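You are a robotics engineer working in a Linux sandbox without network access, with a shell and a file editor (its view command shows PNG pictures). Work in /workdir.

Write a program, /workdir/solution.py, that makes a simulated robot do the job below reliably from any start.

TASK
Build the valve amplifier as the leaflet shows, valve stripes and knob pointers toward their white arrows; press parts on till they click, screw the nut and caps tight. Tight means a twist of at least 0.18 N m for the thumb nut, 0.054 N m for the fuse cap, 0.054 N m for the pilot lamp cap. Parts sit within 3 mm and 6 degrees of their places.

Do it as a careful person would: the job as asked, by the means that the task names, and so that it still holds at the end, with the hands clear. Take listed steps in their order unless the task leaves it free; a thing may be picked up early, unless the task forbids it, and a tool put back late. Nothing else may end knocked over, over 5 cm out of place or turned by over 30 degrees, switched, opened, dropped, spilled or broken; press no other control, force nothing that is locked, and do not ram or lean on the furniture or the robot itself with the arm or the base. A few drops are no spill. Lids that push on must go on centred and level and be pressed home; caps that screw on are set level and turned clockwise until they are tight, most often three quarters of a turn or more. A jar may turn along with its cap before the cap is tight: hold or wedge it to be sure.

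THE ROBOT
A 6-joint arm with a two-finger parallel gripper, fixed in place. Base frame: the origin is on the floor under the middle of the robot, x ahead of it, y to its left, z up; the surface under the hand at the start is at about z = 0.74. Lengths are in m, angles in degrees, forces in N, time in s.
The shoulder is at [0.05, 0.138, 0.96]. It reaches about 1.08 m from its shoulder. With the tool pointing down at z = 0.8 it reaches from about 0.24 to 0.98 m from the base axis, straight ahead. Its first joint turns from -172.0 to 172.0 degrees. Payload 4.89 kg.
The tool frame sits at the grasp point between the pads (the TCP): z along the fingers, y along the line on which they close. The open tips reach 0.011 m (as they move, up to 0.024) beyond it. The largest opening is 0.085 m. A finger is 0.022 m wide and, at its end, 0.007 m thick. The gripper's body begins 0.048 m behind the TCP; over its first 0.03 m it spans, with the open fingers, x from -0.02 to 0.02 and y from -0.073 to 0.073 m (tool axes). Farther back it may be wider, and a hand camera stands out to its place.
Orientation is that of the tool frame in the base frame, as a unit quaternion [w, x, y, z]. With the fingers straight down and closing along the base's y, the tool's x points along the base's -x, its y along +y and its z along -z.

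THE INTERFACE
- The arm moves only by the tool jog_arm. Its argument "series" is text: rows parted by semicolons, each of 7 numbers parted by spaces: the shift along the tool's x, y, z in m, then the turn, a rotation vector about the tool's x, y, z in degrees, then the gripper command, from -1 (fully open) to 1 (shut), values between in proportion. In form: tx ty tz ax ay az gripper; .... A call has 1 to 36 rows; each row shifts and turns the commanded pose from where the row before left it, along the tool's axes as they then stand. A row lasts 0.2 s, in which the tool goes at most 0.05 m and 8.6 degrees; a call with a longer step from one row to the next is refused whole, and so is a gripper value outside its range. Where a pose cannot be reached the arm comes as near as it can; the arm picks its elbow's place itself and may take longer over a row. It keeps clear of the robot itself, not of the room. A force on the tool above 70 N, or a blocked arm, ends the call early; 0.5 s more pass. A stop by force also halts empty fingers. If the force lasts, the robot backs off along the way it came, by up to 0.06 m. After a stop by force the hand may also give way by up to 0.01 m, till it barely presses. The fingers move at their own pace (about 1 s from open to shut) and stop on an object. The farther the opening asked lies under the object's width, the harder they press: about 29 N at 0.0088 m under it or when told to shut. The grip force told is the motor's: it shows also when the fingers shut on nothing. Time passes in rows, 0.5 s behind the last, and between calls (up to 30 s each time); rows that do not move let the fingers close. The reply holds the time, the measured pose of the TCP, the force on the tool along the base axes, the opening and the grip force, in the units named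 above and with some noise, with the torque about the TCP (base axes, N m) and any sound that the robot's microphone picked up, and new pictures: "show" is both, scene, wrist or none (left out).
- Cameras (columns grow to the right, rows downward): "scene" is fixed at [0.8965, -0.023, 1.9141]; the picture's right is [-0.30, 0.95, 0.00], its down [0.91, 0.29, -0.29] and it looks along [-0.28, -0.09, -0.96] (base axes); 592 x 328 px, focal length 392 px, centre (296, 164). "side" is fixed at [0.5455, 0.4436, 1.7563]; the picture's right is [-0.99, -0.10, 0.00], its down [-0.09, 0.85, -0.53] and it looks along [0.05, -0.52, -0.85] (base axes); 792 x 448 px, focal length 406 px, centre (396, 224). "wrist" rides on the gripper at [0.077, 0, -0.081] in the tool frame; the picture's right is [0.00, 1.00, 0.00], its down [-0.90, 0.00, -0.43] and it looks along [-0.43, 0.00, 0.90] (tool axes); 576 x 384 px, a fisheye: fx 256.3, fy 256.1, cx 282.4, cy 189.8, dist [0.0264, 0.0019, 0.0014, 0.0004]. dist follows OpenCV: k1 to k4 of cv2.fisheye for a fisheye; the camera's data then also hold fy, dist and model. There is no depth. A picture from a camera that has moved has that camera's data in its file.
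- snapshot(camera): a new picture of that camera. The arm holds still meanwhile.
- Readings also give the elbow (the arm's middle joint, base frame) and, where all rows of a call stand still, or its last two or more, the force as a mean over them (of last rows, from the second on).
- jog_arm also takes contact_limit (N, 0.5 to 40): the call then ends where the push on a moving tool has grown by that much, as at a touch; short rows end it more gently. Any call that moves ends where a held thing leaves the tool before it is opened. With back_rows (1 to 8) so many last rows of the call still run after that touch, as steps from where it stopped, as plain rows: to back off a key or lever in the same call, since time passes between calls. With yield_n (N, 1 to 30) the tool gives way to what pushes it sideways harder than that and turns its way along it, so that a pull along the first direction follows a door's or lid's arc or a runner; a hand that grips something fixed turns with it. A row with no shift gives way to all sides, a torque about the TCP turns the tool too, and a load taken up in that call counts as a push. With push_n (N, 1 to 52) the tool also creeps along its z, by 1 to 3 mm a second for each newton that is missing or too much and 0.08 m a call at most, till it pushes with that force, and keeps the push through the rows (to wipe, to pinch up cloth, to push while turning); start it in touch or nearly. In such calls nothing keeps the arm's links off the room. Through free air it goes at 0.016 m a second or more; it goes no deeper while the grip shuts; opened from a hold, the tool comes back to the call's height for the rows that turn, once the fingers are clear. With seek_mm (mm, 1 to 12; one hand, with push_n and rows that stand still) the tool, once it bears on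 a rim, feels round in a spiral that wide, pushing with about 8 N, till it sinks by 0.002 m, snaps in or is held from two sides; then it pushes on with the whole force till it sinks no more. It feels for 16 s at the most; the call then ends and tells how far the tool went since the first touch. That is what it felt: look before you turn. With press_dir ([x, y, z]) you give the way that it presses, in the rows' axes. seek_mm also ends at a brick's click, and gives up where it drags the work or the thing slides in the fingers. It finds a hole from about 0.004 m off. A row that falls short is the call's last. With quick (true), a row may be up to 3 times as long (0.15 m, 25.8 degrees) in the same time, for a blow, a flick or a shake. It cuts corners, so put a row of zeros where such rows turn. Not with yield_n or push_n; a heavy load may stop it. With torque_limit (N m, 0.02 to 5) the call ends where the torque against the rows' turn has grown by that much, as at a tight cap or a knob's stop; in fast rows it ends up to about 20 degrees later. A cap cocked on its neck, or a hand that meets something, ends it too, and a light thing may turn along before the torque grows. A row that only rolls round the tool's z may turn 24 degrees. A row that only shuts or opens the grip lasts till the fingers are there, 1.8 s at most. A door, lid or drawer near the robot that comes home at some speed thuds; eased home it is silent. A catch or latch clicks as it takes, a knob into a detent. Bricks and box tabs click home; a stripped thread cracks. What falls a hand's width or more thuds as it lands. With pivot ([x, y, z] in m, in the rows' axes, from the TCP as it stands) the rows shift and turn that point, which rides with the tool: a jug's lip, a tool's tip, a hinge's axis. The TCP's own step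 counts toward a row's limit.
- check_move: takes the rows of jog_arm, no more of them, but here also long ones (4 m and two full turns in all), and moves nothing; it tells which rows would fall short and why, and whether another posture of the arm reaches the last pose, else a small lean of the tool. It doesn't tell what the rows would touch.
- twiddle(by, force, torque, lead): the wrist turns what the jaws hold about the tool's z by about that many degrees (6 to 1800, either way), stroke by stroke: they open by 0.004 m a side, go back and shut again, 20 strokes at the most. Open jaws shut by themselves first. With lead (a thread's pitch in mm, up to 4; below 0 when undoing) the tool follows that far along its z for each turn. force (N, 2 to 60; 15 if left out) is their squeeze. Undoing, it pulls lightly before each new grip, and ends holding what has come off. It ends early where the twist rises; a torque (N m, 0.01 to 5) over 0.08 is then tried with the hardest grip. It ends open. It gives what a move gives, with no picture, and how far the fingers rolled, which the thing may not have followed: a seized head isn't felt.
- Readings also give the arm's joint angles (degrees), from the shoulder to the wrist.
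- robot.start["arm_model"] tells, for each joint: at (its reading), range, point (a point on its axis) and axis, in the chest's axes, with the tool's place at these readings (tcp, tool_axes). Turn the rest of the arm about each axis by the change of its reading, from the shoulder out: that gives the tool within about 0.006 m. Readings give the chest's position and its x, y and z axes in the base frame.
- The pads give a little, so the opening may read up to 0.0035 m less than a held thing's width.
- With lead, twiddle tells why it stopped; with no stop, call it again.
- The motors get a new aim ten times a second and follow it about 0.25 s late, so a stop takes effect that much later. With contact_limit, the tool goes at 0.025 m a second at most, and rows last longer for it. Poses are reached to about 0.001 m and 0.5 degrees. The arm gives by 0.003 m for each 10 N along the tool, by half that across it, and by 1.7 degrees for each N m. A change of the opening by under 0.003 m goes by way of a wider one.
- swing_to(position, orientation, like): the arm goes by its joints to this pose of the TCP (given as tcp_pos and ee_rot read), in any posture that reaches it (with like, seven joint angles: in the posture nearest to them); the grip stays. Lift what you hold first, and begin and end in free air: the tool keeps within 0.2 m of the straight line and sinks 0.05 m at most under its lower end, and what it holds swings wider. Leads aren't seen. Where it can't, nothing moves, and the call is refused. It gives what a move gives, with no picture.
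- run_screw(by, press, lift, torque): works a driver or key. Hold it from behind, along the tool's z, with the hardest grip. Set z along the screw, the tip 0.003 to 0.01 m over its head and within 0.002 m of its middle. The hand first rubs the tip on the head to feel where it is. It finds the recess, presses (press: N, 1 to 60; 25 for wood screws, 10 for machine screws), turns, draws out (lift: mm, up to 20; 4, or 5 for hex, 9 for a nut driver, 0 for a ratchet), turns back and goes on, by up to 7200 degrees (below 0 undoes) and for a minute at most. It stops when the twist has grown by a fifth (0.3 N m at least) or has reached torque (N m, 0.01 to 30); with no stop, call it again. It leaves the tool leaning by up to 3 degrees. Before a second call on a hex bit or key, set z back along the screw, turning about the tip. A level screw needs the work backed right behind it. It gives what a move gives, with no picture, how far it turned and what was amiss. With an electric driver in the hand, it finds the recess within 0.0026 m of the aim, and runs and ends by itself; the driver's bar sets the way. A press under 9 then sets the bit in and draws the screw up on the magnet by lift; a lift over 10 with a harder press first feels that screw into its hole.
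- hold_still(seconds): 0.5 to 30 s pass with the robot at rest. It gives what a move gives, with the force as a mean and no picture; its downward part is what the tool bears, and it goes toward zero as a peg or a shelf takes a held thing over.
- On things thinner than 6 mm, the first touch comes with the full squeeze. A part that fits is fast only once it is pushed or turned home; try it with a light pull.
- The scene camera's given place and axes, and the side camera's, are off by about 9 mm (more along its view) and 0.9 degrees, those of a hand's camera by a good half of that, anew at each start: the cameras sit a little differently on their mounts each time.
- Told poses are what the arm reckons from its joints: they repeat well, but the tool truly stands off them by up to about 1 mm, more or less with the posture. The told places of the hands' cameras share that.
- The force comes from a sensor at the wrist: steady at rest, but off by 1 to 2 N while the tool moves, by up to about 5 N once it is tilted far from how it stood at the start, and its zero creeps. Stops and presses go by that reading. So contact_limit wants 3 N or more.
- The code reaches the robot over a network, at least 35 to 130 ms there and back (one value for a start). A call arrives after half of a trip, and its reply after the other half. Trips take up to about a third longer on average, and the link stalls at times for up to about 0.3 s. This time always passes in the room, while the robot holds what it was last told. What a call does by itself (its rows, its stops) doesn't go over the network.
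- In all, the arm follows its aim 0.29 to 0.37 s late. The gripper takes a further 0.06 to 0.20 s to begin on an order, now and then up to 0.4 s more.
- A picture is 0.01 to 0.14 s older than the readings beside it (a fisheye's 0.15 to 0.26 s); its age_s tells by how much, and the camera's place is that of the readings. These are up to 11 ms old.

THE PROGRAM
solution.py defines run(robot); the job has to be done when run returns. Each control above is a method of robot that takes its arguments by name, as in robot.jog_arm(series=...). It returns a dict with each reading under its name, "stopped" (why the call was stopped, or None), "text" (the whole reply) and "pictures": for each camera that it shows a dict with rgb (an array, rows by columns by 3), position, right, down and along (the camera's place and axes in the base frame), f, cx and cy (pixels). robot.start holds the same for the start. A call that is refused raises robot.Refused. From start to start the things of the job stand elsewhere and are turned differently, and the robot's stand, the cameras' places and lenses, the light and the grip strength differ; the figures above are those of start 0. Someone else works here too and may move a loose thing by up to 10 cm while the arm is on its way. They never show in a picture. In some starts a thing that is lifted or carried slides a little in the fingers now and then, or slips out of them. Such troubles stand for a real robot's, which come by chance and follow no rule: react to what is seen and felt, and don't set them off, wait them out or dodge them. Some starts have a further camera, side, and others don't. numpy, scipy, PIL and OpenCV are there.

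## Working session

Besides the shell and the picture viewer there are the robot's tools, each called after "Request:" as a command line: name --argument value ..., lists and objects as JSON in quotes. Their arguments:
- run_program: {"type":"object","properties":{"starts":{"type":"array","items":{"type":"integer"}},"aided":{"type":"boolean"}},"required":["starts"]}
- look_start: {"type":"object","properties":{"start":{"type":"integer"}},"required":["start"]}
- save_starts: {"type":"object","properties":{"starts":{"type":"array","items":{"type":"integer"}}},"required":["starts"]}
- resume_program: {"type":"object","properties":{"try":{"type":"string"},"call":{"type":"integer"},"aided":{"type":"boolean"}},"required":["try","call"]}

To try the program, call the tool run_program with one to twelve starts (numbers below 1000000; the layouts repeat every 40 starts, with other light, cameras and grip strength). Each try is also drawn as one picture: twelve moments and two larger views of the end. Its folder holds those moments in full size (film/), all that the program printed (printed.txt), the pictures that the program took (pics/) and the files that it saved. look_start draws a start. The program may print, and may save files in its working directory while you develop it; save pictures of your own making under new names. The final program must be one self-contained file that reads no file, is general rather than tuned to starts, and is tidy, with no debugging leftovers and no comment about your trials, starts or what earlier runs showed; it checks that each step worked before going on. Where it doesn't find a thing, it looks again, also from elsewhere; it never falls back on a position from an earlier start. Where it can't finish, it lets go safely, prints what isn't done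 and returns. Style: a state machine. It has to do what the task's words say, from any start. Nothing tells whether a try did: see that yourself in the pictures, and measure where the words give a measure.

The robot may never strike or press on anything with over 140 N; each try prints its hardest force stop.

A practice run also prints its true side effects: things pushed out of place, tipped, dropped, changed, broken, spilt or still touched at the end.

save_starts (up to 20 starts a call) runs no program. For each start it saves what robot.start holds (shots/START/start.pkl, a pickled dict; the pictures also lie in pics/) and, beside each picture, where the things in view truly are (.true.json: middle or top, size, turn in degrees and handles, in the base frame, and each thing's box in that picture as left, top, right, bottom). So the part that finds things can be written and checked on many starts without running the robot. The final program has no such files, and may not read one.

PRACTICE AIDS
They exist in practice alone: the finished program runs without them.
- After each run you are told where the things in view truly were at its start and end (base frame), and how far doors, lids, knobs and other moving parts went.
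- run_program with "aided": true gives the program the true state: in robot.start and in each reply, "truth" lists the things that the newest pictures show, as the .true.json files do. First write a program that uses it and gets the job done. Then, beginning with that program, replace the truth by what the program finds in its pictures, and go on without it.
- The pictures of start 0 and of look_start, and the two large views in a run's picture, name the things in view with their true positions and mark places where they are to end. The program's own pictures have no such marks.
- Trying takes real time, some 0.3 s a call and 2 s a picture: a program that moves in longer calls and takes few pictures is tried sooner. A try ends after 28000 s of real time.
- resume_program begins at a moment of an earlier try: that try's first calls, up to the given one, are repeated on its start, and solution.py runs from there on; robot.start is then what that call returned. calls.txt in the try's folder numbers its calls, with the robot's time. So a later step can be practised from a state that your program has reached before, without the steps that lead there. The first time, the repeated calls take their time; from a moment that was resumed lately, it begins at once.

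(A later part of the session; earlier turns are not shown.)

```bash
cd /workdir; cat src/k_kin.py src/l_world.py src/m_arm.py
```

```text
# ---------------------------------------------------------------- the arm

SHOULDER = np.array([0.06, 0.0, 0.96])
UPPER_ARM, FOREARM, WRIST_SIDE, WRIST_LINK, HAND_LENGTH = 0.425, 0.392, 0.134, 0.1, 0.242
FULL_OPENING = 0.0853
SQUEEZE, RELEASE = 0.014, 0.009   # how far the fingers are told to go under a part's width, and over it


def tip_reach(opening):
    """How far the finger tips stand beyond the TCP."""
    return float(np.interp(opening, [0.021, 0.0425, 0.064, FULL_OPENING], [0.0242, 0.0224, 0.0182, 0.0111]))


def finger_boxes(opening):
    """Lowest and highest corners of boxes round the fingers, from the TCP, with z up the hand."""
    half, tip = opening / 2 / MM, -tip_reach(opening) / MM
    right = [((-11, half, tip), (11, half + 8, tip + 19)), ((-11, half, tip + 19), (11, half + 14, tip + 38)),
             ((-14, half, tip + 38), (14, half + 31, tip + 60)), ((-20, half, 46), (20, 60 + 0.32 * half, 80))]
    return [np.sort(np.array(box) * [1, side, 1], axis=0) * MM for box in right for side in (1, -1)]


PALM_BOX = np.array([(-30, -42, 64), (30, 42, 80)]) * MM   # what the palm hides from the camera
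BODY_BOXES = np.array([[(-20, -42, 48), (20, 42, 80)], [(-22, -64, 80), (22, 64, 110)],
                       [(-38, -38, 78), (38, 38, 140)], [(-98, -20, 74), (-38, 20, 125)], [(38, -25, 85), (58, 25, 140)]]) * MM


@lru_cache(maxsize=64)
def hand_points(opening):
    """Points on the surface of the hand, from the TCP."""
    points = []
    for low, high in [*finger_boxes(opening), *BODY_BOXES]:
        step = 0.006 if low[2] < 0.02 else 0.014
        box = grid(*(np.linspace(a, b, 2 + int((b - a) / step)) for a, b in zip(low, high)))
        points.append(box[(np.isclose(box, low) | np.isclose(box, high)).sum(1) >= 1 + (box[:, 2] > low[2])])
    return np.vstack(points)


@dataclass
class Posture:
    base: float
    elbow: float
    wrist: float
    roll: float
    spheres: np.ndarray


def base_angle(hub):
    """The first joint's angle that brings the wrist's hub to this point."""
    return heading(hub - SHOULDER) - np.degrees(np.arcsin(WRIST_SIDE / max(spacing(hub, SHOULDER), WRIST_SIDE)))


def posture(pose):
    """The elbow-up posture that reaches a tool pose with room to spare, or None."""
    tool_x, _, tool_z = pose.tool_axes.T
    hub = pose.at - HAND_LENGTH * tool_z
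    if spacing(hub, SHOULDER) < 0.25:
        return None
    base = base_angle(hub)
    ahead, left = along(base), along(base + 90.0)
    link = unit(np.cross(tool_z, left))
    span = hub - WRIST_LINK * link - WRIST_SIDE * left - SHOULDER
    cosine = (span @ span - UPPER_ARM ** 2 - FOREARM ** 2) / (2 * UPPER_ARM * FOREARM)
    elbow = np.degrees(np.arccos(np.clip(cosine, -1, 1)))
    wrist = np.degrees(np.arccos(tool_z @ left))
    roll = np.degrees(np.arctan2(np.cross(tool_x, link) @ tool_z, -link @ tool_x))
    if not (15 < elbow < 152 and 35 < wrist < 145 and abs(roll) < 172):
        return None
    bend = np.radians(elbow)
    upper = np.arctan2(span @ ahead, span[2]) - np.arctan2(FOREARM * np.sin(bend), UPPER_ARM + FOREARM * np.cos(bend))
    joint = SHOULDER + UPPER_ARM * (ahead * np.sin(upper) + UP * np.cos(upper))
    end = SHOULDER + span
    capsules = [(joint + 0.02 * left, joint + 0.14 * left, 0.06), (joint, end, 0.045),
                (end - 0.015 * left, end + 0.13 * left, 0.045), (hub - 0.11 * link, hub + 0.01 * link, 0.045),
                (hub - 0.02 * tool_z, hub + 0.11 * tool_z, 0.043)]
    spheres = [np.c_[np.linspace(a, b, 2 + int(np.linalg.norm(b - a) / 0.04)),
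                     np.full(2 + int(np.linalg.norm(b - a) / 0.04), r)] for a, b, r in capsules]
    return Posture(base, elbow, wrist, roll, np.vstack(spheres))


def unwound(pose):
    """The same pose, its yaw counted the way the last joint has to turn to get there."""
    joints = posture(pose)
    if joints is None:
        return pose
    near = joints.base - joints.roll
    return replace(pose, yaw=near + wrap(pose.yaw - near))


def close(a, b, distance, angle):
    return np.linalg.norm(a.at - b.at) < distance and abs(a.yaw - b.yaw) + abs(a.lean - b.lean) < angle


def between(start, end, step, turn=7.0):
    """Evenly spaced poses after `start`, up to and with `end`."""
    angle = abs(end.yaw - start.yaw) + abs(end.lean - start.lean)
    count = int(np.ceil(max(np.linalg.norm(end.at - start.at) / step, angle / turn, 1) - 1e-6))
    return [Pose(start.at + (end.at - start.at) * t, start.yaw + (end.yaw - start.yaw) * t,
                 start.lean + (end.lean - start.lean) * t) for t in np.arange(1, count + 1) / count]


# ---------------------------------------------------------------- what stands where

FIXTURES = np.array([(*BOLT, 3, 50), (*LAMP_HOLDER, 13, 13), (*FUSE_HOLDER, 10.3, 24),
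                     *((*at, 4, 16) for at in SHAFTS), *((*at, 18.5, 12) for at in CUPS),
                     *((*at, 17, 4) for at in SOCKETS)]) * MM


FAINT = 0.22   # the least score at which a fallen part counts as seen


@dataclass(eq=False)
class Part:
    """A part of the kit. Its pose is that of its foot, with x toward its mark."""
    kind: Kind
    pose: Pose
    place: str = "loose"     # or in the rack, in the hand, lost, or on the chassis
    score: float = 0.0
    contrast: float = None   # that of its mark, once it has been seen from close by

    def point(self, share):
        """The point of its axis at this share of its height."""
        return self.pose.to_world(UP * self.kind.height * share)

    @property
    def posts(self):
        """Upright cylinders (x, y, radius, top) that together hold it."""
        if not self.pose.lean:
            return np.array([(*self.pose.at[:2], radius, self.pose.at[2] + top) for radius, top in self.kind.hull])
        radius, top = self.kind.radius, self.kind.radius * np.hypot(*self.pose.axes[:2, 2])
        return np.array([(x, y, radius, z + top) for x, y, z in map(self.point, np.linspace(0, 1, 7))])

    def overlaps(self, other):
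        return bool((spacing(self.posts[:, None], other.posts) < self.posts[:, 2:3] + other.posts[:, 2]).any())


def box_gap(points, pose, half):
    """How far points are from a box that stands under `pose`."""
    local = pose.to_local(points)
    return np.maximum(np.max(np.abs(local[..., :2]) - half, axis=-1), local[..., 2])


class World:
    """The table, the furniture on it, and the parts."""

    def __init__(self):
        self.table = self.table_half = self.chassis = self.rack = self.leaflet = None
        self.parts = []

    @property
    def loose(self):
        return [part for part in self.parts if part.place == "loose"]

    def forget(self, part):
        self.parts = [other for other in self.parts if other is not part]

    def carry_along(self, place, new):
        """Sets a new pose for the chassis or the rack; the parts on it go with it."""
        old = getattr(self, place)
        for part in self.parts:
            if part.place == place:
                part.pose = Pose(new.to_world(old.to_local(part.pose.at)), part.pose.yaw + new.yaw - old.yaw)
        setattr(self, place, new)

    def in_rack(self, slot):
        return Pose(self.rack.to_world(np.array(slot) * MM), self.rack.yaw - 90.0)

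    def sort_twins(self):
        """Of a cap and a knob that look alike, the cap is the one that shows the least of a pointer."""
        def contrast(part):
            return MARK_CONTRAST + (0.01 if part.kind.mark else -0.01) if part.contrast is None else part.contrast

        for cap, knob in TWINS:
            twins = sorted((part for part in self.loose if part.kind in (cap, knob) and not part.pose.lean), key=contrast)
            wanted = not any(part.kind is cap and part not in twins for part in self.parts)
            for rank, part in enumerate(twins):
                plain = len(twins) > 1 or part.contrast is None or part.contrast < MARK_CONTRAST
                part.kind = cap if rank == 0 and plain and wanted else knob

    def floor(self, points):
        """The height of what is under the points: the table, the rack or the chassis."""
        height = np.full(np.shape(points)[:-1], TABLE)
        for pose, half in ((self.chassis, CHASSIS_HALF), (self.rack, RACK_HALF)):
            height = np.where((np.abs(pose.to_local(points)[..., :2]) < half).all(-1), pose.at[2], height)
        return height

    def inside_table(self, points):
        return np.min(self.table_half - np.abs(self.table.to_local(points)[..., :2]), axis=-1)

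    def in_work_area(self, points):
        """On the table, within reach, and not among the things that stand past the rack."""
        past_rack = (points - self.rack.at) @ unit((self.rack.at - self.chassis.at) * [1, 1, 0])
        return (self.inside_table(points) > 0) & (past_rack < 0.14) & (spacing(points, SHOULDER) < 1.1)

    def wall_gap(self, points):
        """Every side of the table counts as a wall, save the one at which the robot stands."""
        local, robot = (self.table.to_local(p)[..., :2] for p in (points, np.zeros(3)))
        gaps, robot_gaps = (np.concatenate([self.table_half - p, self.table_half + p], -1) for p in (local, robot))
        return np.delete(gaps, robot_gaps.argmin(), axis=-1).min(-1)

    def furniture_gap(self, points):
        gaps = [np.ones(points.shape[:-1])]
        gaps += [box_gap(points, pose, half) for pose, half in ((self.chassis, CHASSIS_HALF), (self.rack, RACK_HALF)) if pose]
        if self.leaflet:
            x, y, z = np.moveaxis(self.leaflet.to_local(points), -1, 0)
            face = (z * LEAFLET_DEPTH - y * LEAFLET_HEIGHT) / np.hypot(LEAFLET_DEPTH, LEAFLET_HEIGHT)
            gaps.append(np.max([np.abs(x) - LEAFLET_HALF, face, y - LEAFLET_DEPTH - 0.01, z - LEAFLET_HEIGHT], axis=0) - 0.004)
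        return np.min(gaps, axis=0)

    def posts(self, without=None):
        """Parts and fittings as upright cylinders (x, y, radius, top), but not those at the point `without`."""
        things = [(part.pose.at, part.posts) for part in self.parts if part.place != "hand"]
        for x, y, radius, top in FIXTURES if self.chassis else ():
            at = self.chassis.to_world([x, y, top])
            things.append((at, [(*at[:2], radius, at[2])]))
        return np.vstack([np.zeros((0, 4)), *(rows for at, rows in things if without is None or spacing(at, without) > 0.008)])

    def gap(self, points, without=None):
        """How far each point is from everything but the table top."""
        posts = self.posts(without)
        to_posts = np.maximum(spacing(points[..., None, :], posts) - posts[:, 2], points[..., 2:] - posts[:, 3])
        return np.min([to_posts.min(-1, initial=1.0), self.furniture_gap(points), self.wall_gap(points) - 0.004], axis=0)

    def room(self, tool, opening, without=None, load=np.zeros((0, 3))):
        """The least gap round the arm, the hand and its load in a pose; below zero if it can't be there."""
        joints = posture(tool)
        if joints is None:
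            return -1.0
        hand = tool.to_world(np.vstack([hand_points(round(opening, 3)), load]))
        if hand[:, 2].min() < TABLE + MM:
            return -1.0
        centres, radii = joints.spheres[:, :3], joints.spheres[:, 3]
        links = np.minimum(self.gap(centres), centres[:, 2] - TABLE) - radii - 0.008
        return float(min(self.gap(hand, without).min(), links.min()))

    def in_sight(self, view, point):
        line = np.linspace(point, view.at, 60)
        return bool(view.shows(point[None])[0] and self.furniture_gap(line[1:]).min() > 0)


def seat_point(world, step, height=None):
    return world.chassis.to_world(np.array([*step.spot, step.seat if height is None else height]) * MM)


def examine(views, world, kind, near, **spans):
    """Fits a part near this pose in the views that show it best."""
    middle = near.to_world(UP * kind.height * 0.7)
    views = sorted((view for view in views if world.in_sight(view, middle)), key=lambda view: -view.scale(middle))[:3]
    pose, score = align(views, part_outline(kind, whole=bool(near.lean)), near, **spans)
    return Part(kind, pose, score=score * float(ramp(colour_share(views, kind, pose), -0.2, 0.5)))


def find_loose(views, world, centre, half):
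    """All that looks like a loose part standing on the table, the likeliest first."""
    plan = Plan(views, centre, half, cell=0.004)
    free = (world.inside_table(plan.points) > 0.008) & (world.furniture_gap(plan.points + UP * (TABLE + 0.01)) > 0)
    found = []
    for kind in LOOSE:
        cues = [(kind.colour, 0.012, 0.6 * kind.radius)]
        if kind is CAPACITOR:
            cues = [(kind.colour, 0.028, kind.radius)]
        if kind is SHIELD:
            cues = [(kind.colour, kind.height, 0.012), ("hollow", kind.height, 0.005)]
        span = 0.008 + 0.15 * kind.height
        found += [examine(views, world, kind, Pose(point + UP * TABLE), x=span, y=span)
                  for colour, height, size in cues for point in plan.spots(colour, TABLE + height, size, free)[:12]]
    kept = []
    for part in sorted(found, key=lambda part: -part.score):
        if not any(map(part.overlaps, kept)):
            kept.append(part)
    return kept


def find_fallen(view, world, kind, centre, half):
    """Fits of a part that may stand or lie in any way on the table, the rack or the chassis."""
    known = silhouette(view, [np.vstack([circle(radius + MM, (x, y, z), 12) for z in (world.floor(np.array([x, y, 0])), top)])
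                              for x, y, radius, top in world.posts()])
    unknown = view.clear * (1 - known)
    figure = unknown * (1 - np.max([view.colours[ground] for ground in ("mat", "teal", "wood")], axis=0))
    view.colours["sought"] = unknown * view.colours[kind.colour]
    plan = Plan([view], centre[:2], (half, half), cell=0.003)
    floors, (radius, foot, top) = world.floor(plan.points), np.array(kind.band) * MM
    span, fits = 0.004 + 0.2 * (top - foot), []
    for floor in np.unique(floors):
        level = floor + min(kind.radius, kind.height)
        free = (floors == floor) & world.in_work_area(plan.points) & (world.furniture_gap(plan.points + UP * level) > 0)
        for spot in plan.spots("sought", level, radius, free)[:3]:
            ray = spot + UP * level - view.at
            for lean, yaw in [(lean, yaw) for lean in (0, *kind.tilts) for yaw in range(0, 360, 20 if lean % 180 else 360)]:
                pose = kind.resting(spot + UP * floor, yaw, lean)
                seen = pose.to_world(UP * (foot + top) / 2) - view.at
                fits.append(examine([view], world, kind, pose.shifted(ray * seen[2] / ray[2] - seen),
                                    x=span, y=0.007, yaw=12 if lean % 180 else 0))
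    return [replace(fit, score=fit.score * float(ramp(snugness(view, figure, fit), -0.1, 0.7))) for fit in fits]


def find_lost(view, world, step, point):
    """A step's part that has fallen: round this point, on to its own fitting, or back into the rack."""
    kind, half = step.kind, (step.entry - step.seat) / 2
    fitting = Pose(seat_point(world, step, step.seat + half), world.chassis.yaw + step.facing)
    fits = [examine([view], world, kind, fitting, x=0.002, y=0.002, z=(half + 1) * MM)]
    for slot in (world.in_rack(slot) for sort, slot in RACK_SLOTS if sort is kind):
        if all(spacing(slot.at, part.pose.at) > 0.01 for part in world.parts):
            fits.append(examine([view], world, kind, slot, x=0.002, y=0.002))
    fits = [fit for fit in fits if fit.score > 0.42] + find_fallen(view, world, kind, point, 0.22)
    return max((fit for fit in fits if fit.score > FAINT), key=lambda fit: fit.score, default=None)


def find_near(view, world, part):
    """The best fit of a part that may have rolled or toppled; where it was thought to be counts for more."""
    same = examine([view], world, part.kind, part.pose, x=0.008, y=0.008, yaw=15 if part.pose.lean % 180 else 0)
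    others = copy.copy(world)
    others.forget(part)
    best = max(find_fallen(view, others, part.kind, part.point(0.5), 0.07), key=lambda fit: fit.score, default=same)
    best = best if best.score > 1.08 * same.score else same
    return best if best.score > FAINT else None


def refresh(views, world, centre, half):
    """Brings the list of loose parts up to date with these views. Gives the doubtful finds."""
    for part in world.loose:
        showing = [view for view in views if world.in_sight(view, part.point(0.5))]
        bare = [sample(view.colours["mat"], view.project(circle(0.005, part.point(0.5)))).mean() > 0.8 for view in showing]
        if bare and all(bare) and examine(showing, world, part.kind, part.pose, x=0.005, y=0.005).score < 0.3:
            world.forget(part)
    doubtful = []
    for found in find_loose(views, world, centre, half):
        same = next(filter(found.overlaps, world.loose), None)
        if found.score < 0.43:
            doubtful += [] if same else [found]
        elif not same:
            world.parts.append(found)
        elif same.kind in LOOSE and same.kind.colour == found.kind.colour and not same.pose.lean \
                and spacing(same.pose.at, found.pose.at) > 0.004:
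            same.pose, same.score = found.pose, found.score
    return doubtful


class Arm:
    """Turns poses into rows for the robot. Every move starts from the pose last measured."""

    def __init__(self, robot):
        self.robot = robot
        self.reply = robot.start
        self.opening = FULL_OPENING
        self.sounds = []

    @property
    def axes(self):
        w, x, y, z = self.reply["ee_rot"]
        return Rotation.from_quat([x, y, z, w]).as_matrix()

    @property
    def width(self):
        return self.reply["gripper_width"]

    @property
    def pose(self):
        joints, axes = self.reply["joint angles"], self.axes
        near = joints[0] - joints[-1]
        yaw = near + wrap(heading(axes[:, 1]) - 90.0 - near)
        return Pose(np.array(self.reply["tcp_pos"], float), yaw, float(np.degrees(np.arctan2(axes[2, 0], -axes[2, 2]))))

    def call(self, control, **arguments):
        try:
            self.reply = getattr(self.robot, control)(**arguments)
        except self.robot.Refused as refusal:
            raise Trouble(f"the robot refused a call ({refusal})") from refusal
        if self.reply.get("heard"):
            self.sounds.append(str(self.reply["heard"]))
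        if "left the tool" in (self.reply["stopped"] or ""):
            raise Trouble("the part has slipped out of the fingers")

    def send(self, rows, **options):
        grip = float(np.clip(1 - 2 * self.opening / FULL_OPENING, -1, 1))
        series = ";".join(" ".join(f"{value:.6f}" for value in (*row, grip)) for row in rows)
        self.call("jog_arm", series=series, **options)

    def follow(self, poses, **options):
        """Goes through the poses, one to a row, and rests at the last. Tells whether it got there."""
        poses = [*poses, poses[-1]]
        at, axes = self.pose.at, self.axes
        for chunk in np.array_split(np.arange(len(poses)), -(-len(poses) // 36)):
            rows = []
            for pose in (poses[index] for index in chunk):
                turn = Rotation.from_matrix(axes.T @ pose.tool_axes).as_rotvec(degrees=True)
                rows.append([*(pose.at - at) @ axes, *turn])
                at, axes = pose.at, pose.tool_axes
            self.send(rows, **options)
            skew = Rotation.from_matrix(axes.T @ self.axes).magnitude()
            if self.reply["stopped"] or np.linalg.norm(self.pose.at - at) > 0.012 or skew > 0.06:
                return False
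        return True

    def move(self, pose, step=0.045, **options):
        return self.follow(between(self.pose, pose, step), **options)

    def settle(self, pose, **options):
        """Goes to a pose close by, and works off what the arm falls short of it."""
        for _ in range(3):
            if not self.move(pose, step=0.005, **options):
                return False
            if spacing(self.pose.at, pose.at) < 0.4 * MM and abs(self.pose.yaw - pose.yaw) < 0.5:
                break
        return True

    def grip(self, opening):
        self.opening = float(np.clip(opening, 0, FULL_OPENING))
        self.send([[0] * 6])

    def picture(self):
        self.send([[0] * 6] * 2, show="wrist")
        return self.reply["pictures"]["wrist"]
```

```bash
cd /workdir; cat src/n_plan.py src/d_fit.py
```

```text
# ---------------------------------------------------------------- planning

STEEP = 50   # a squat part that is set down at a lesser lean comes upright


@dataclass(frozen=True)
class Grasp:
    pose: Pose
    opening: float
    direct: bool = True    # the part can go to its place in this grip
    tilt: float = 0.0      # the part's lean, as seen along the tool's y
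    righted: float = 0.0   # the lean in which it can be set down again


def off_floor(tool, opening, floor):
    """The tool's pose, raised if need be so that the finger tips are no lower than the floor."""
    corners = tool.to_world([(x * MM, 0, -tip_reach(opening)) for x in (-11, 11)])
    return tool.raised(max(floor - corners[:, 2].min(), 0))


def grip_pose(kind, foot, yaw, lean=0.0):
    """The tool's pose for gripping an upright part."""
    slant = np.sin(np.radians(lean))
    tips = max(kind.tips, min(kind.tips, 5) + 11 * abs(slant))
    ends = Pose(foot + UP * tips * MM - along(yaw) * 6 * MM * slant, yaw, lean)
    return replace(ends, at=ends.to_world(UP * tip_reach(kind.width * MM)))


def fallen_grip_pose(part, yaw, lean):
    """The same for a part that has fallen over."""
    pads = Pose(part.point(0.34 if part.pose.lean > 140 else 0.66), yaw, lean)
    return replace(pads, at=pads.to_world(UP * (tip_reach(part.kind.width * MM) - 0.008)))


def holding(part_in_tool, part):
    """The tool's pose that brings a held part into the pose `part`; the held part's pose has x along the tool's."""
    turned = Pose(np.zeros(3), part.yaw, part.lean - part_in_tool.lean)
    return turned.shifted(part.at - turned.to_world(part_in_tool.at))


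def placing_cost(world, step, tool):
    """How awkward it is to fit a step's part with the tool ending in this pose; infinite if it can't be done."""
    turns = (0.0, -100.0, -50.0, 50.0, 100.0) if step.fastening == "screw" else (0.0,)
    room = min(world.room(replace(tool, yaw=tool.yaw + turn), step.kind.width * MM + RELEASE, seat_point(world, step))
               for turn in turns)
    if room < 0.002 or posture(tool.raised(0.08)) is None:
        return np.inf
    x, y, _ = tool.to_local(world.chassis.to_world(ARROWS)).T
    arrows = np.sum((x > -0.11) & (x < np.where(np.abs(y) > 0.045, 0.05, -0.015)) & (np.abs(y) < 0.17))
    return 3 * ramp(room, 0.012, 0.002) + 3 * ramp(arrows, 4, 1) + 2 * ramp(abs(posture(tool).roll), 120, 170)


def free_grip(world, part, pose, now):
    """The grip in about this pose, with the opening that there is room for, and how awkward it is; or None."""
    kind = part.kind
    width = 2 * kind.radius if part.pose.lean else kind.width * MM
    floor = world.floor(part.point(0.5)) if part.pose.lean or part.place == "rack" else part.pose.at[2]
    pose = off_floor(pose, width, floor - MM)
    joints = posture(pose)
    for play in (0.008, 0.004) if joints and posture(above(pose, part)) else ():
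        opening = width + 2 * play
        room = world.room(off_floor(pose, opening, floor + 0.003), opening, part.pose.at)
        if room > 0.0015 and world.room(above(pose, part), opening) > 0.0015:
            pose = unwound(pose)
            cost = 4 * ramp(room, 0.012, 0.002) + (play < 0.008) + abs(pose.yaw - now.yaw) / 150
            return Grasp(pose, opening, False), cost + ramp(abs(joints.roll), 140, 170) + 2 * ramp(joints.elbow, 28, 15)
    return None


def standing_grips(world, part, step, now, leans):
    """Grips on an upright part, with their costs. Only an upright hand can take it straight to its place."""
    kind = part.kind
    for lean, yaw in itertools.product(leans, now.yaw + steps(177.5, 2.5 if max(leans) > 30 else 5.0)):
        if free := free_grip(world, part, grip_pose(kind, part.pose.at, yaw, lean), now):
            grasp, cost = free
            placing = np.inf if lean else 0.0
            if kind.mark and not lean and (part.contrast is not None or part.place == "rack"):
                turned = yaw + world.chassis.yaw + step.facing - part.pose.yaw
                placing = placing_cost(world, step, grip_pose(kind, seat_point(world, step), turned))
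            if kind.mark == "stripe":
                cost += 12 * ramp(abs(wrap(yaw + 180 - part.pose.yaw)), 15, 75)
            yield replace(grasp, direct=placing < np.inf), cost + min(placing, 20) + abs(lean) / 10 + (lean < 0)


def fallen_grips(world, part, now, leans, righting):
    """Grips across a fallen part; with `righting`, only those in which the wrist can stand it up or lay it down."""
    tilt, lying = part.pose.lean, part.kind.tilts[0]
    for lean, yaw, side in itertools.product(leans, part.pose.yaw + steps(180.0 * (tilt == 180), 15.0), (1, -1)):
        left = max(tilt - lean - 50, 0) if righting else tilt
        if righting and left > STEEP:
            if tilt < 180:
                continue
            left = lying
        if free := free_grip(world, part, fallen_grip_pose(part, yaw + 90 * (1 - side), side * lean), now):
            yield replace(free[0], tilt=side * tilt, righted=side * left), free[1] + (abs(lean) + 2 * left) / 10


def righting_grips(world, part, now):
    return fallen_grips(world, part, now, (45, 52, 60), True)


def plan_grasp(world, part, step, now):
    """The best grip on a part: one that takes it toward its place if that can be had, else any that is free."""
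    if part.pose.lean:
        choices = righting_grips(world, part, now), fallen_grips(world, part, now, steps(45, 15), False)
    else:
        choices = (standing_grips(world, part, step, now, leans)
                   for leans in ((0,), (12, -12, 22, -22), (32, -32, 38, -38), (43, -43, 46, -46, 50, 55)))
    best = (min(grips, key=lambda grip: grip[1], default=None) for grips in choices)
    return next((grip[0] for grip in best if grip), None)


def above(grip, part):
    """Where the hand waits over a part, its tips clear of all that may stand round it."""
    return grip.at_height(max(part.posts[:, 3].max() + 0.012, TABLE + 0.078) + 0.024)


def drawn_in(pose, shift):
    """The pose shifted, and turned as far as need be to keep the last joint well within its range."""
    base = base_angle(pose.at + shift)
    return Pose(pose.at + shift, float(np.clip(pose.yaw, base - 155.0, base + 155.0)), pose.lean)


def lifted(pose, height):
    """The pose raised toward a height, as far as the arm reaches."""
    while pose.at[2] < height - 1e-6 and posture(higher := pose.at_height(min(height, pose.at[2] + 0.01))):
        pose = higher
    return pose


def plan_route(world, start, goal, opening, load):
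    """The corners of a free way from start to goal: up, across, and down; lower and shorter ways first."""
    home = along(np.clip((heading(start.at) + heading(goal.at)) / 2, -45, 15)) * 0.56
    low = max(start.at[2], goal.at[2])
    heights = [low, *(z for z in np.arange(0.88, 1.17, 0.04) if z > low + 0.015)]
    ways = sorted(itertools.product((0.0, 0.25, 0.6, 1.0), heights), key=lambda way: way[1] + 0.2 * way[0])
    for margin, (inward, height) in itertools.product((0.025, 0.008), ways):
        ends = [lifted(pose, height) for pose in (start, goal)]
        turns = [drawn_in(pose.at_height(height), (home - pose.at) * [inward, inward, 0]) if inward else pose for pose in ends]
        corners = [start, ends[0], *turns, ends[1], goal]
        tight = min(0.008, *(world.room(pose, opening, load=load) for pose in ends))
        if tight > 0 and all(world.room(pose, opening, load=load) >
                             np.clip(0.3 * min(spacing(pose.at, end.at) for end in ends), 0.7 * tight, margin)
                             for a, b in zip(corners[1:4], corners[2:5]) for pose in between(a, b, 0.015)):
            return corners
    return None


def vantage(world, point, side=0.0):
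    """A free pose from which the camera sees a point well, if there is one."""
    for back, height, swing in itertools.product((0.04, 0.14, 0.24, 0.34), (0.99, 1.07), (0.0, 30.0, -30.0)):
        yaw = heading(point) + side + swing
        slant = np.degrees(np.arctan2(back + 0.077, height + 0.081 - point[2]))
        pose = Pose(point - along(yaw) * back, yaw, min(0.0, 22.0 - slant)).at_height(height)
        if world.room(pose, FULL_OPENING) > 0.025:
            return pose
    return None


def search_points(world, hints, centre):
    """Where to look for a part: at the hints, then over the table from `centre` outward, but not past the rack."""
    table = world.table.to_world(grid(*(steps(half - 0.12, 0.2) for half in world.table_half), [0.0]))
    points = np.vstack([*hints, centre, table[np.argsort(spacing(table, centre))]])
    return points[world.in_work_area(points)]


# ---------------------------------------------------------------- fitting outlines to pictures

def circle(radius, centre, count=36):
    return along(np.arange(count) * 360.0 / count) * radius + centre


def sides(loop):
    """The segments of a closed line."""
    return np.stack([loop, np.roll(loop, -1, axis=0)], 1)


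def rectangle(half, z=0.0):
    return np.array([(-half[0], -half[1], z), (half[0], -half[1], z), (half[0], half[1], z), (-half[0], half[1], z)])


def subdivided(segments, step):
    """Points about `step` apart on the segments, and the direction at each."""
    runs = segments[:, 1] - segments[:, 0]
    lengths = np.linalg.norm(runs, axis=1)
    ends = np.cumsum(lengths)
    marks = np.arange(step / 2, ends[-1], step)
    index = np.searchsorted(ends, marks)
    return segments[index, 1] - unit(runs[index]) * (ends[index] - marks)[:, None], unit(runs[index])


def solids(kind, whole):
    """The corners of each convex piece of a part."""
    return [np.vstack([circle(r, UP * z) for r, z in piece]) * MM for piece in kind.outline + kind.underside * whole]


def part_outline(kind, whole=False):
    """A function that gives the visible outline of a part, in the part's own axes."""
    pieces = solids(kind, whole)

    def outline(view, pose):
        def nearness(piece):
            heights = piece[:, 2]
            return abs(eye - np.clip(eye, heights.min(), heights.max())), np.ptp(heights), piece[:, 0].max()

        eye, visible, cover = pose.to_local(view.at)[2], [], []
        for piece in sorted(pieces, key=nearness):
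            pixels = view.project(pose.to_world(piece)).astype(np.float32)
            hull = cv2.convexHull(pixels, returnPoints=False)[:, 0]
            points, ways = subdivided(sides(piece[hull]), 1.5 / view.scale(pose.at))
            free = [all(cv2.pointPolygonTest(shape, pixel, True) < -0.5 for shape in cover)
                    for pixel in view.project(pose.to_world(points)).tolist()]
            visible.append((points[free], ways[free]))
            cover.append(pixels[hull])
        return tuple(np.vstack(column) for column in zip(*visible))
    return outline


def drawn_outline(*loops):
    """The same for lines that look alike from every side."""
    segments = np.vstack([sides(loop) for loop in loops])
    return lambda view, pose: subdivided(segments, 5.0 / view.scale(pose.at))


def align(views, outline, pose, x=0.0, y=0.0, z=0.0, yaw=0.0, lean=0.0, pull=0.0):
    """Moves the pose, within the spans given, to where its outline lies best on the edges.

    Gives that pose and a score from 0 to 1. `pull` is what a move by a whole span costs.
    """
    spans = np.array([x, y, z, np.radians(yaw), np.radians(lean)])
    moved, score = np.zeros(5), 0.0
    for stage, pixels in enumerate((1.3, 0.45, 0.15)):
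        seen = []
        for view in views:
            local, ways = outline(view, pose)
            shown = view.shows(pose.to_world(local))
            if shown.mean() > 0.25:
                chosen = np.flatnonzero(shown)[::1 if stage else 1 + shown.sum() // 130]
                seen.append((view, pose.to_world(local[chosen]), ways[chosen] @ pose.axes.T))
        if not seen:
            return pose, 0.0
        everything = np.vstack([points for _, points, _ in seen])
        middle, level = everything.mean(0), turn_z(pose.yaw).T
        lever = np.linalg.norm(everything - middle, axis=1).mean()
        step = pixels / np.mean([view.scale(pose.at) for view, _, _ in seen]) / np.array([1, 1, 1, lever, lever])
        reach = np.minimum(spans, 3 * step) if stage else spans
        moves = grid(*(steps(half, size) for half, size in zip(reach, step)))
        scores = np.zeros(len(moves))
        for view, points, ways in seen:
            tangent = unit(view.project(points + MM * ways) - view.project(points))
            motions = np.stack([*np.broadcast_to(level[:, None], (3, *points.shape)),
                                np.cross(UP, points - middle), np.cross(level[1], points - middle)])
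            strength = view.edge_strength(points + np.tensordot(moves, motions, 1), tangent[:, ::-1] * [1, -1])
            scores += strength.sum(1) / len(everything)
        best = np.argmax(scores - pull * (((moved + moves) / np.maximum(spans, 1e-9)) ** 2).sum(1))
        moved, score = moved + moves[best], scores[best]
        turned = Pose(np.zeros(3), pose.yaw + np.degrees(moves[best, 3]), pose.lean + np.degrees(moves[best, 4]))
        pose = turned.shifted(middle + moves[best, :3] @ level - turned.to_world(pose.to_local(middle)))
    return pose, float(score)


def colour_share(views, kind, pose):
    """How much of the part, in this pose, has the part's colour."""
    radius, foot, top = kind.band
    heights = [top] if kind is SHIELD and not pose.lean else np.linspace(foot, top, 5)[1:]
    points = pose.to_world(np.vstack([circle(radius, UP * z, 12) for z in heights]) * MM)
    values = [sample(view.colours[kind.colour], view.project(points[view.shows(points)]))
              for view in views if view.shows(points).any()]
    return float(np.concatenate(values).mean()) if values else 0.0


def silhouette(view, pieces):
    """One where the picture shows any of these convex solids."""
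    mask = np.zeros(view.rgb.shape[:2], np.uint8)
    for piece in pieces:
        cv2.fillConvexPoly(mask, cv2.convexHull((16 * view.project(piece)).astype(np.int32)), 1, shift=4)
    return mask


def snugness(view, figure, part):
    """How much more of `figure` lies inside the part's silhouette than just outside it."""
    inside = silhouette(view, map(part.pose.to_world, solids(part.kind, whole=True)))
    outside = cv2.dilate(inside, np.ones((7, 7))) - cv2.dilate(inside, np.ones((3, 3)))
    return cv2.mean(figure, inside)[0] - cv2.mean(figure, outside)[0]


def ridge(view, pose, strips, dark=False):
    """How much brighter (or darker) two inner strips are than the outer strip beside each, point by point."""
    light = np.log(blur(view.rgb[..., 1], 0.5) + 8) * (-1 if dark else 1)
    outer_a, inner_a, inner_b, outer_b = (sample(light, view.project(pose.to_world(strip * MM)), cv2.INTER_CUBIC)
                                          for strip in strips)
    return np.stack([inner_a - outer_a, inner_b - outer_b])


def read_mark(view, kind, pose):
    """The heading of a knob's pointer or a valve's stripe, and its contrast against what lies beside it."""
    def pointer(angles, middles):
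        line = middles[:, None] + along(angles)[:, None] * np.linspace(-4.5, 4.5, 14)[:, None] + UP * 20
        strips = [line + along(angles + 90.0)[:, None] * offset for offset in (-1.7, -0.5, 0.5, 1.7)]
        return ridge(view, pose, strips, kind.colour == "cream")

    if kind.mark == "pointer":
        angles = np.arange(0.0, 360.0, 2.0)
        rough = angles[pointer(angles, along(angles) * 5.5).mean((0, 2)).argmax()]
        turns, offsets = grid(steps(16.0, 0.25), steps(1.6, 0.08)).T
        angles = rough + turns
        rise = pointer(angles, along(rough) * 5.5 + along(rough + 90.0) * offsets[:, None])
    else:
        angles = heading(pose.to_local(view.at)) + steps(65.0, 0.5)
        rise = ridge(view, pose, [along(angles + offset)[:, None] * 16 + np.linspace(17, 29, 12)[:, None] * UP
                                  for offset in (-12, -4, 4, 12)])
    scores = rise.mean((0, 2))
    weights = np.maximum(scores - scores.max() + 0.1 * abs(scores.max()), 0) + 1e-12
    contrast = np.percentile(rise[:, scores.argmax()].min(0), 15)
    return pose.yaw + np.average(angles, weights=weights), float(contrast)
```

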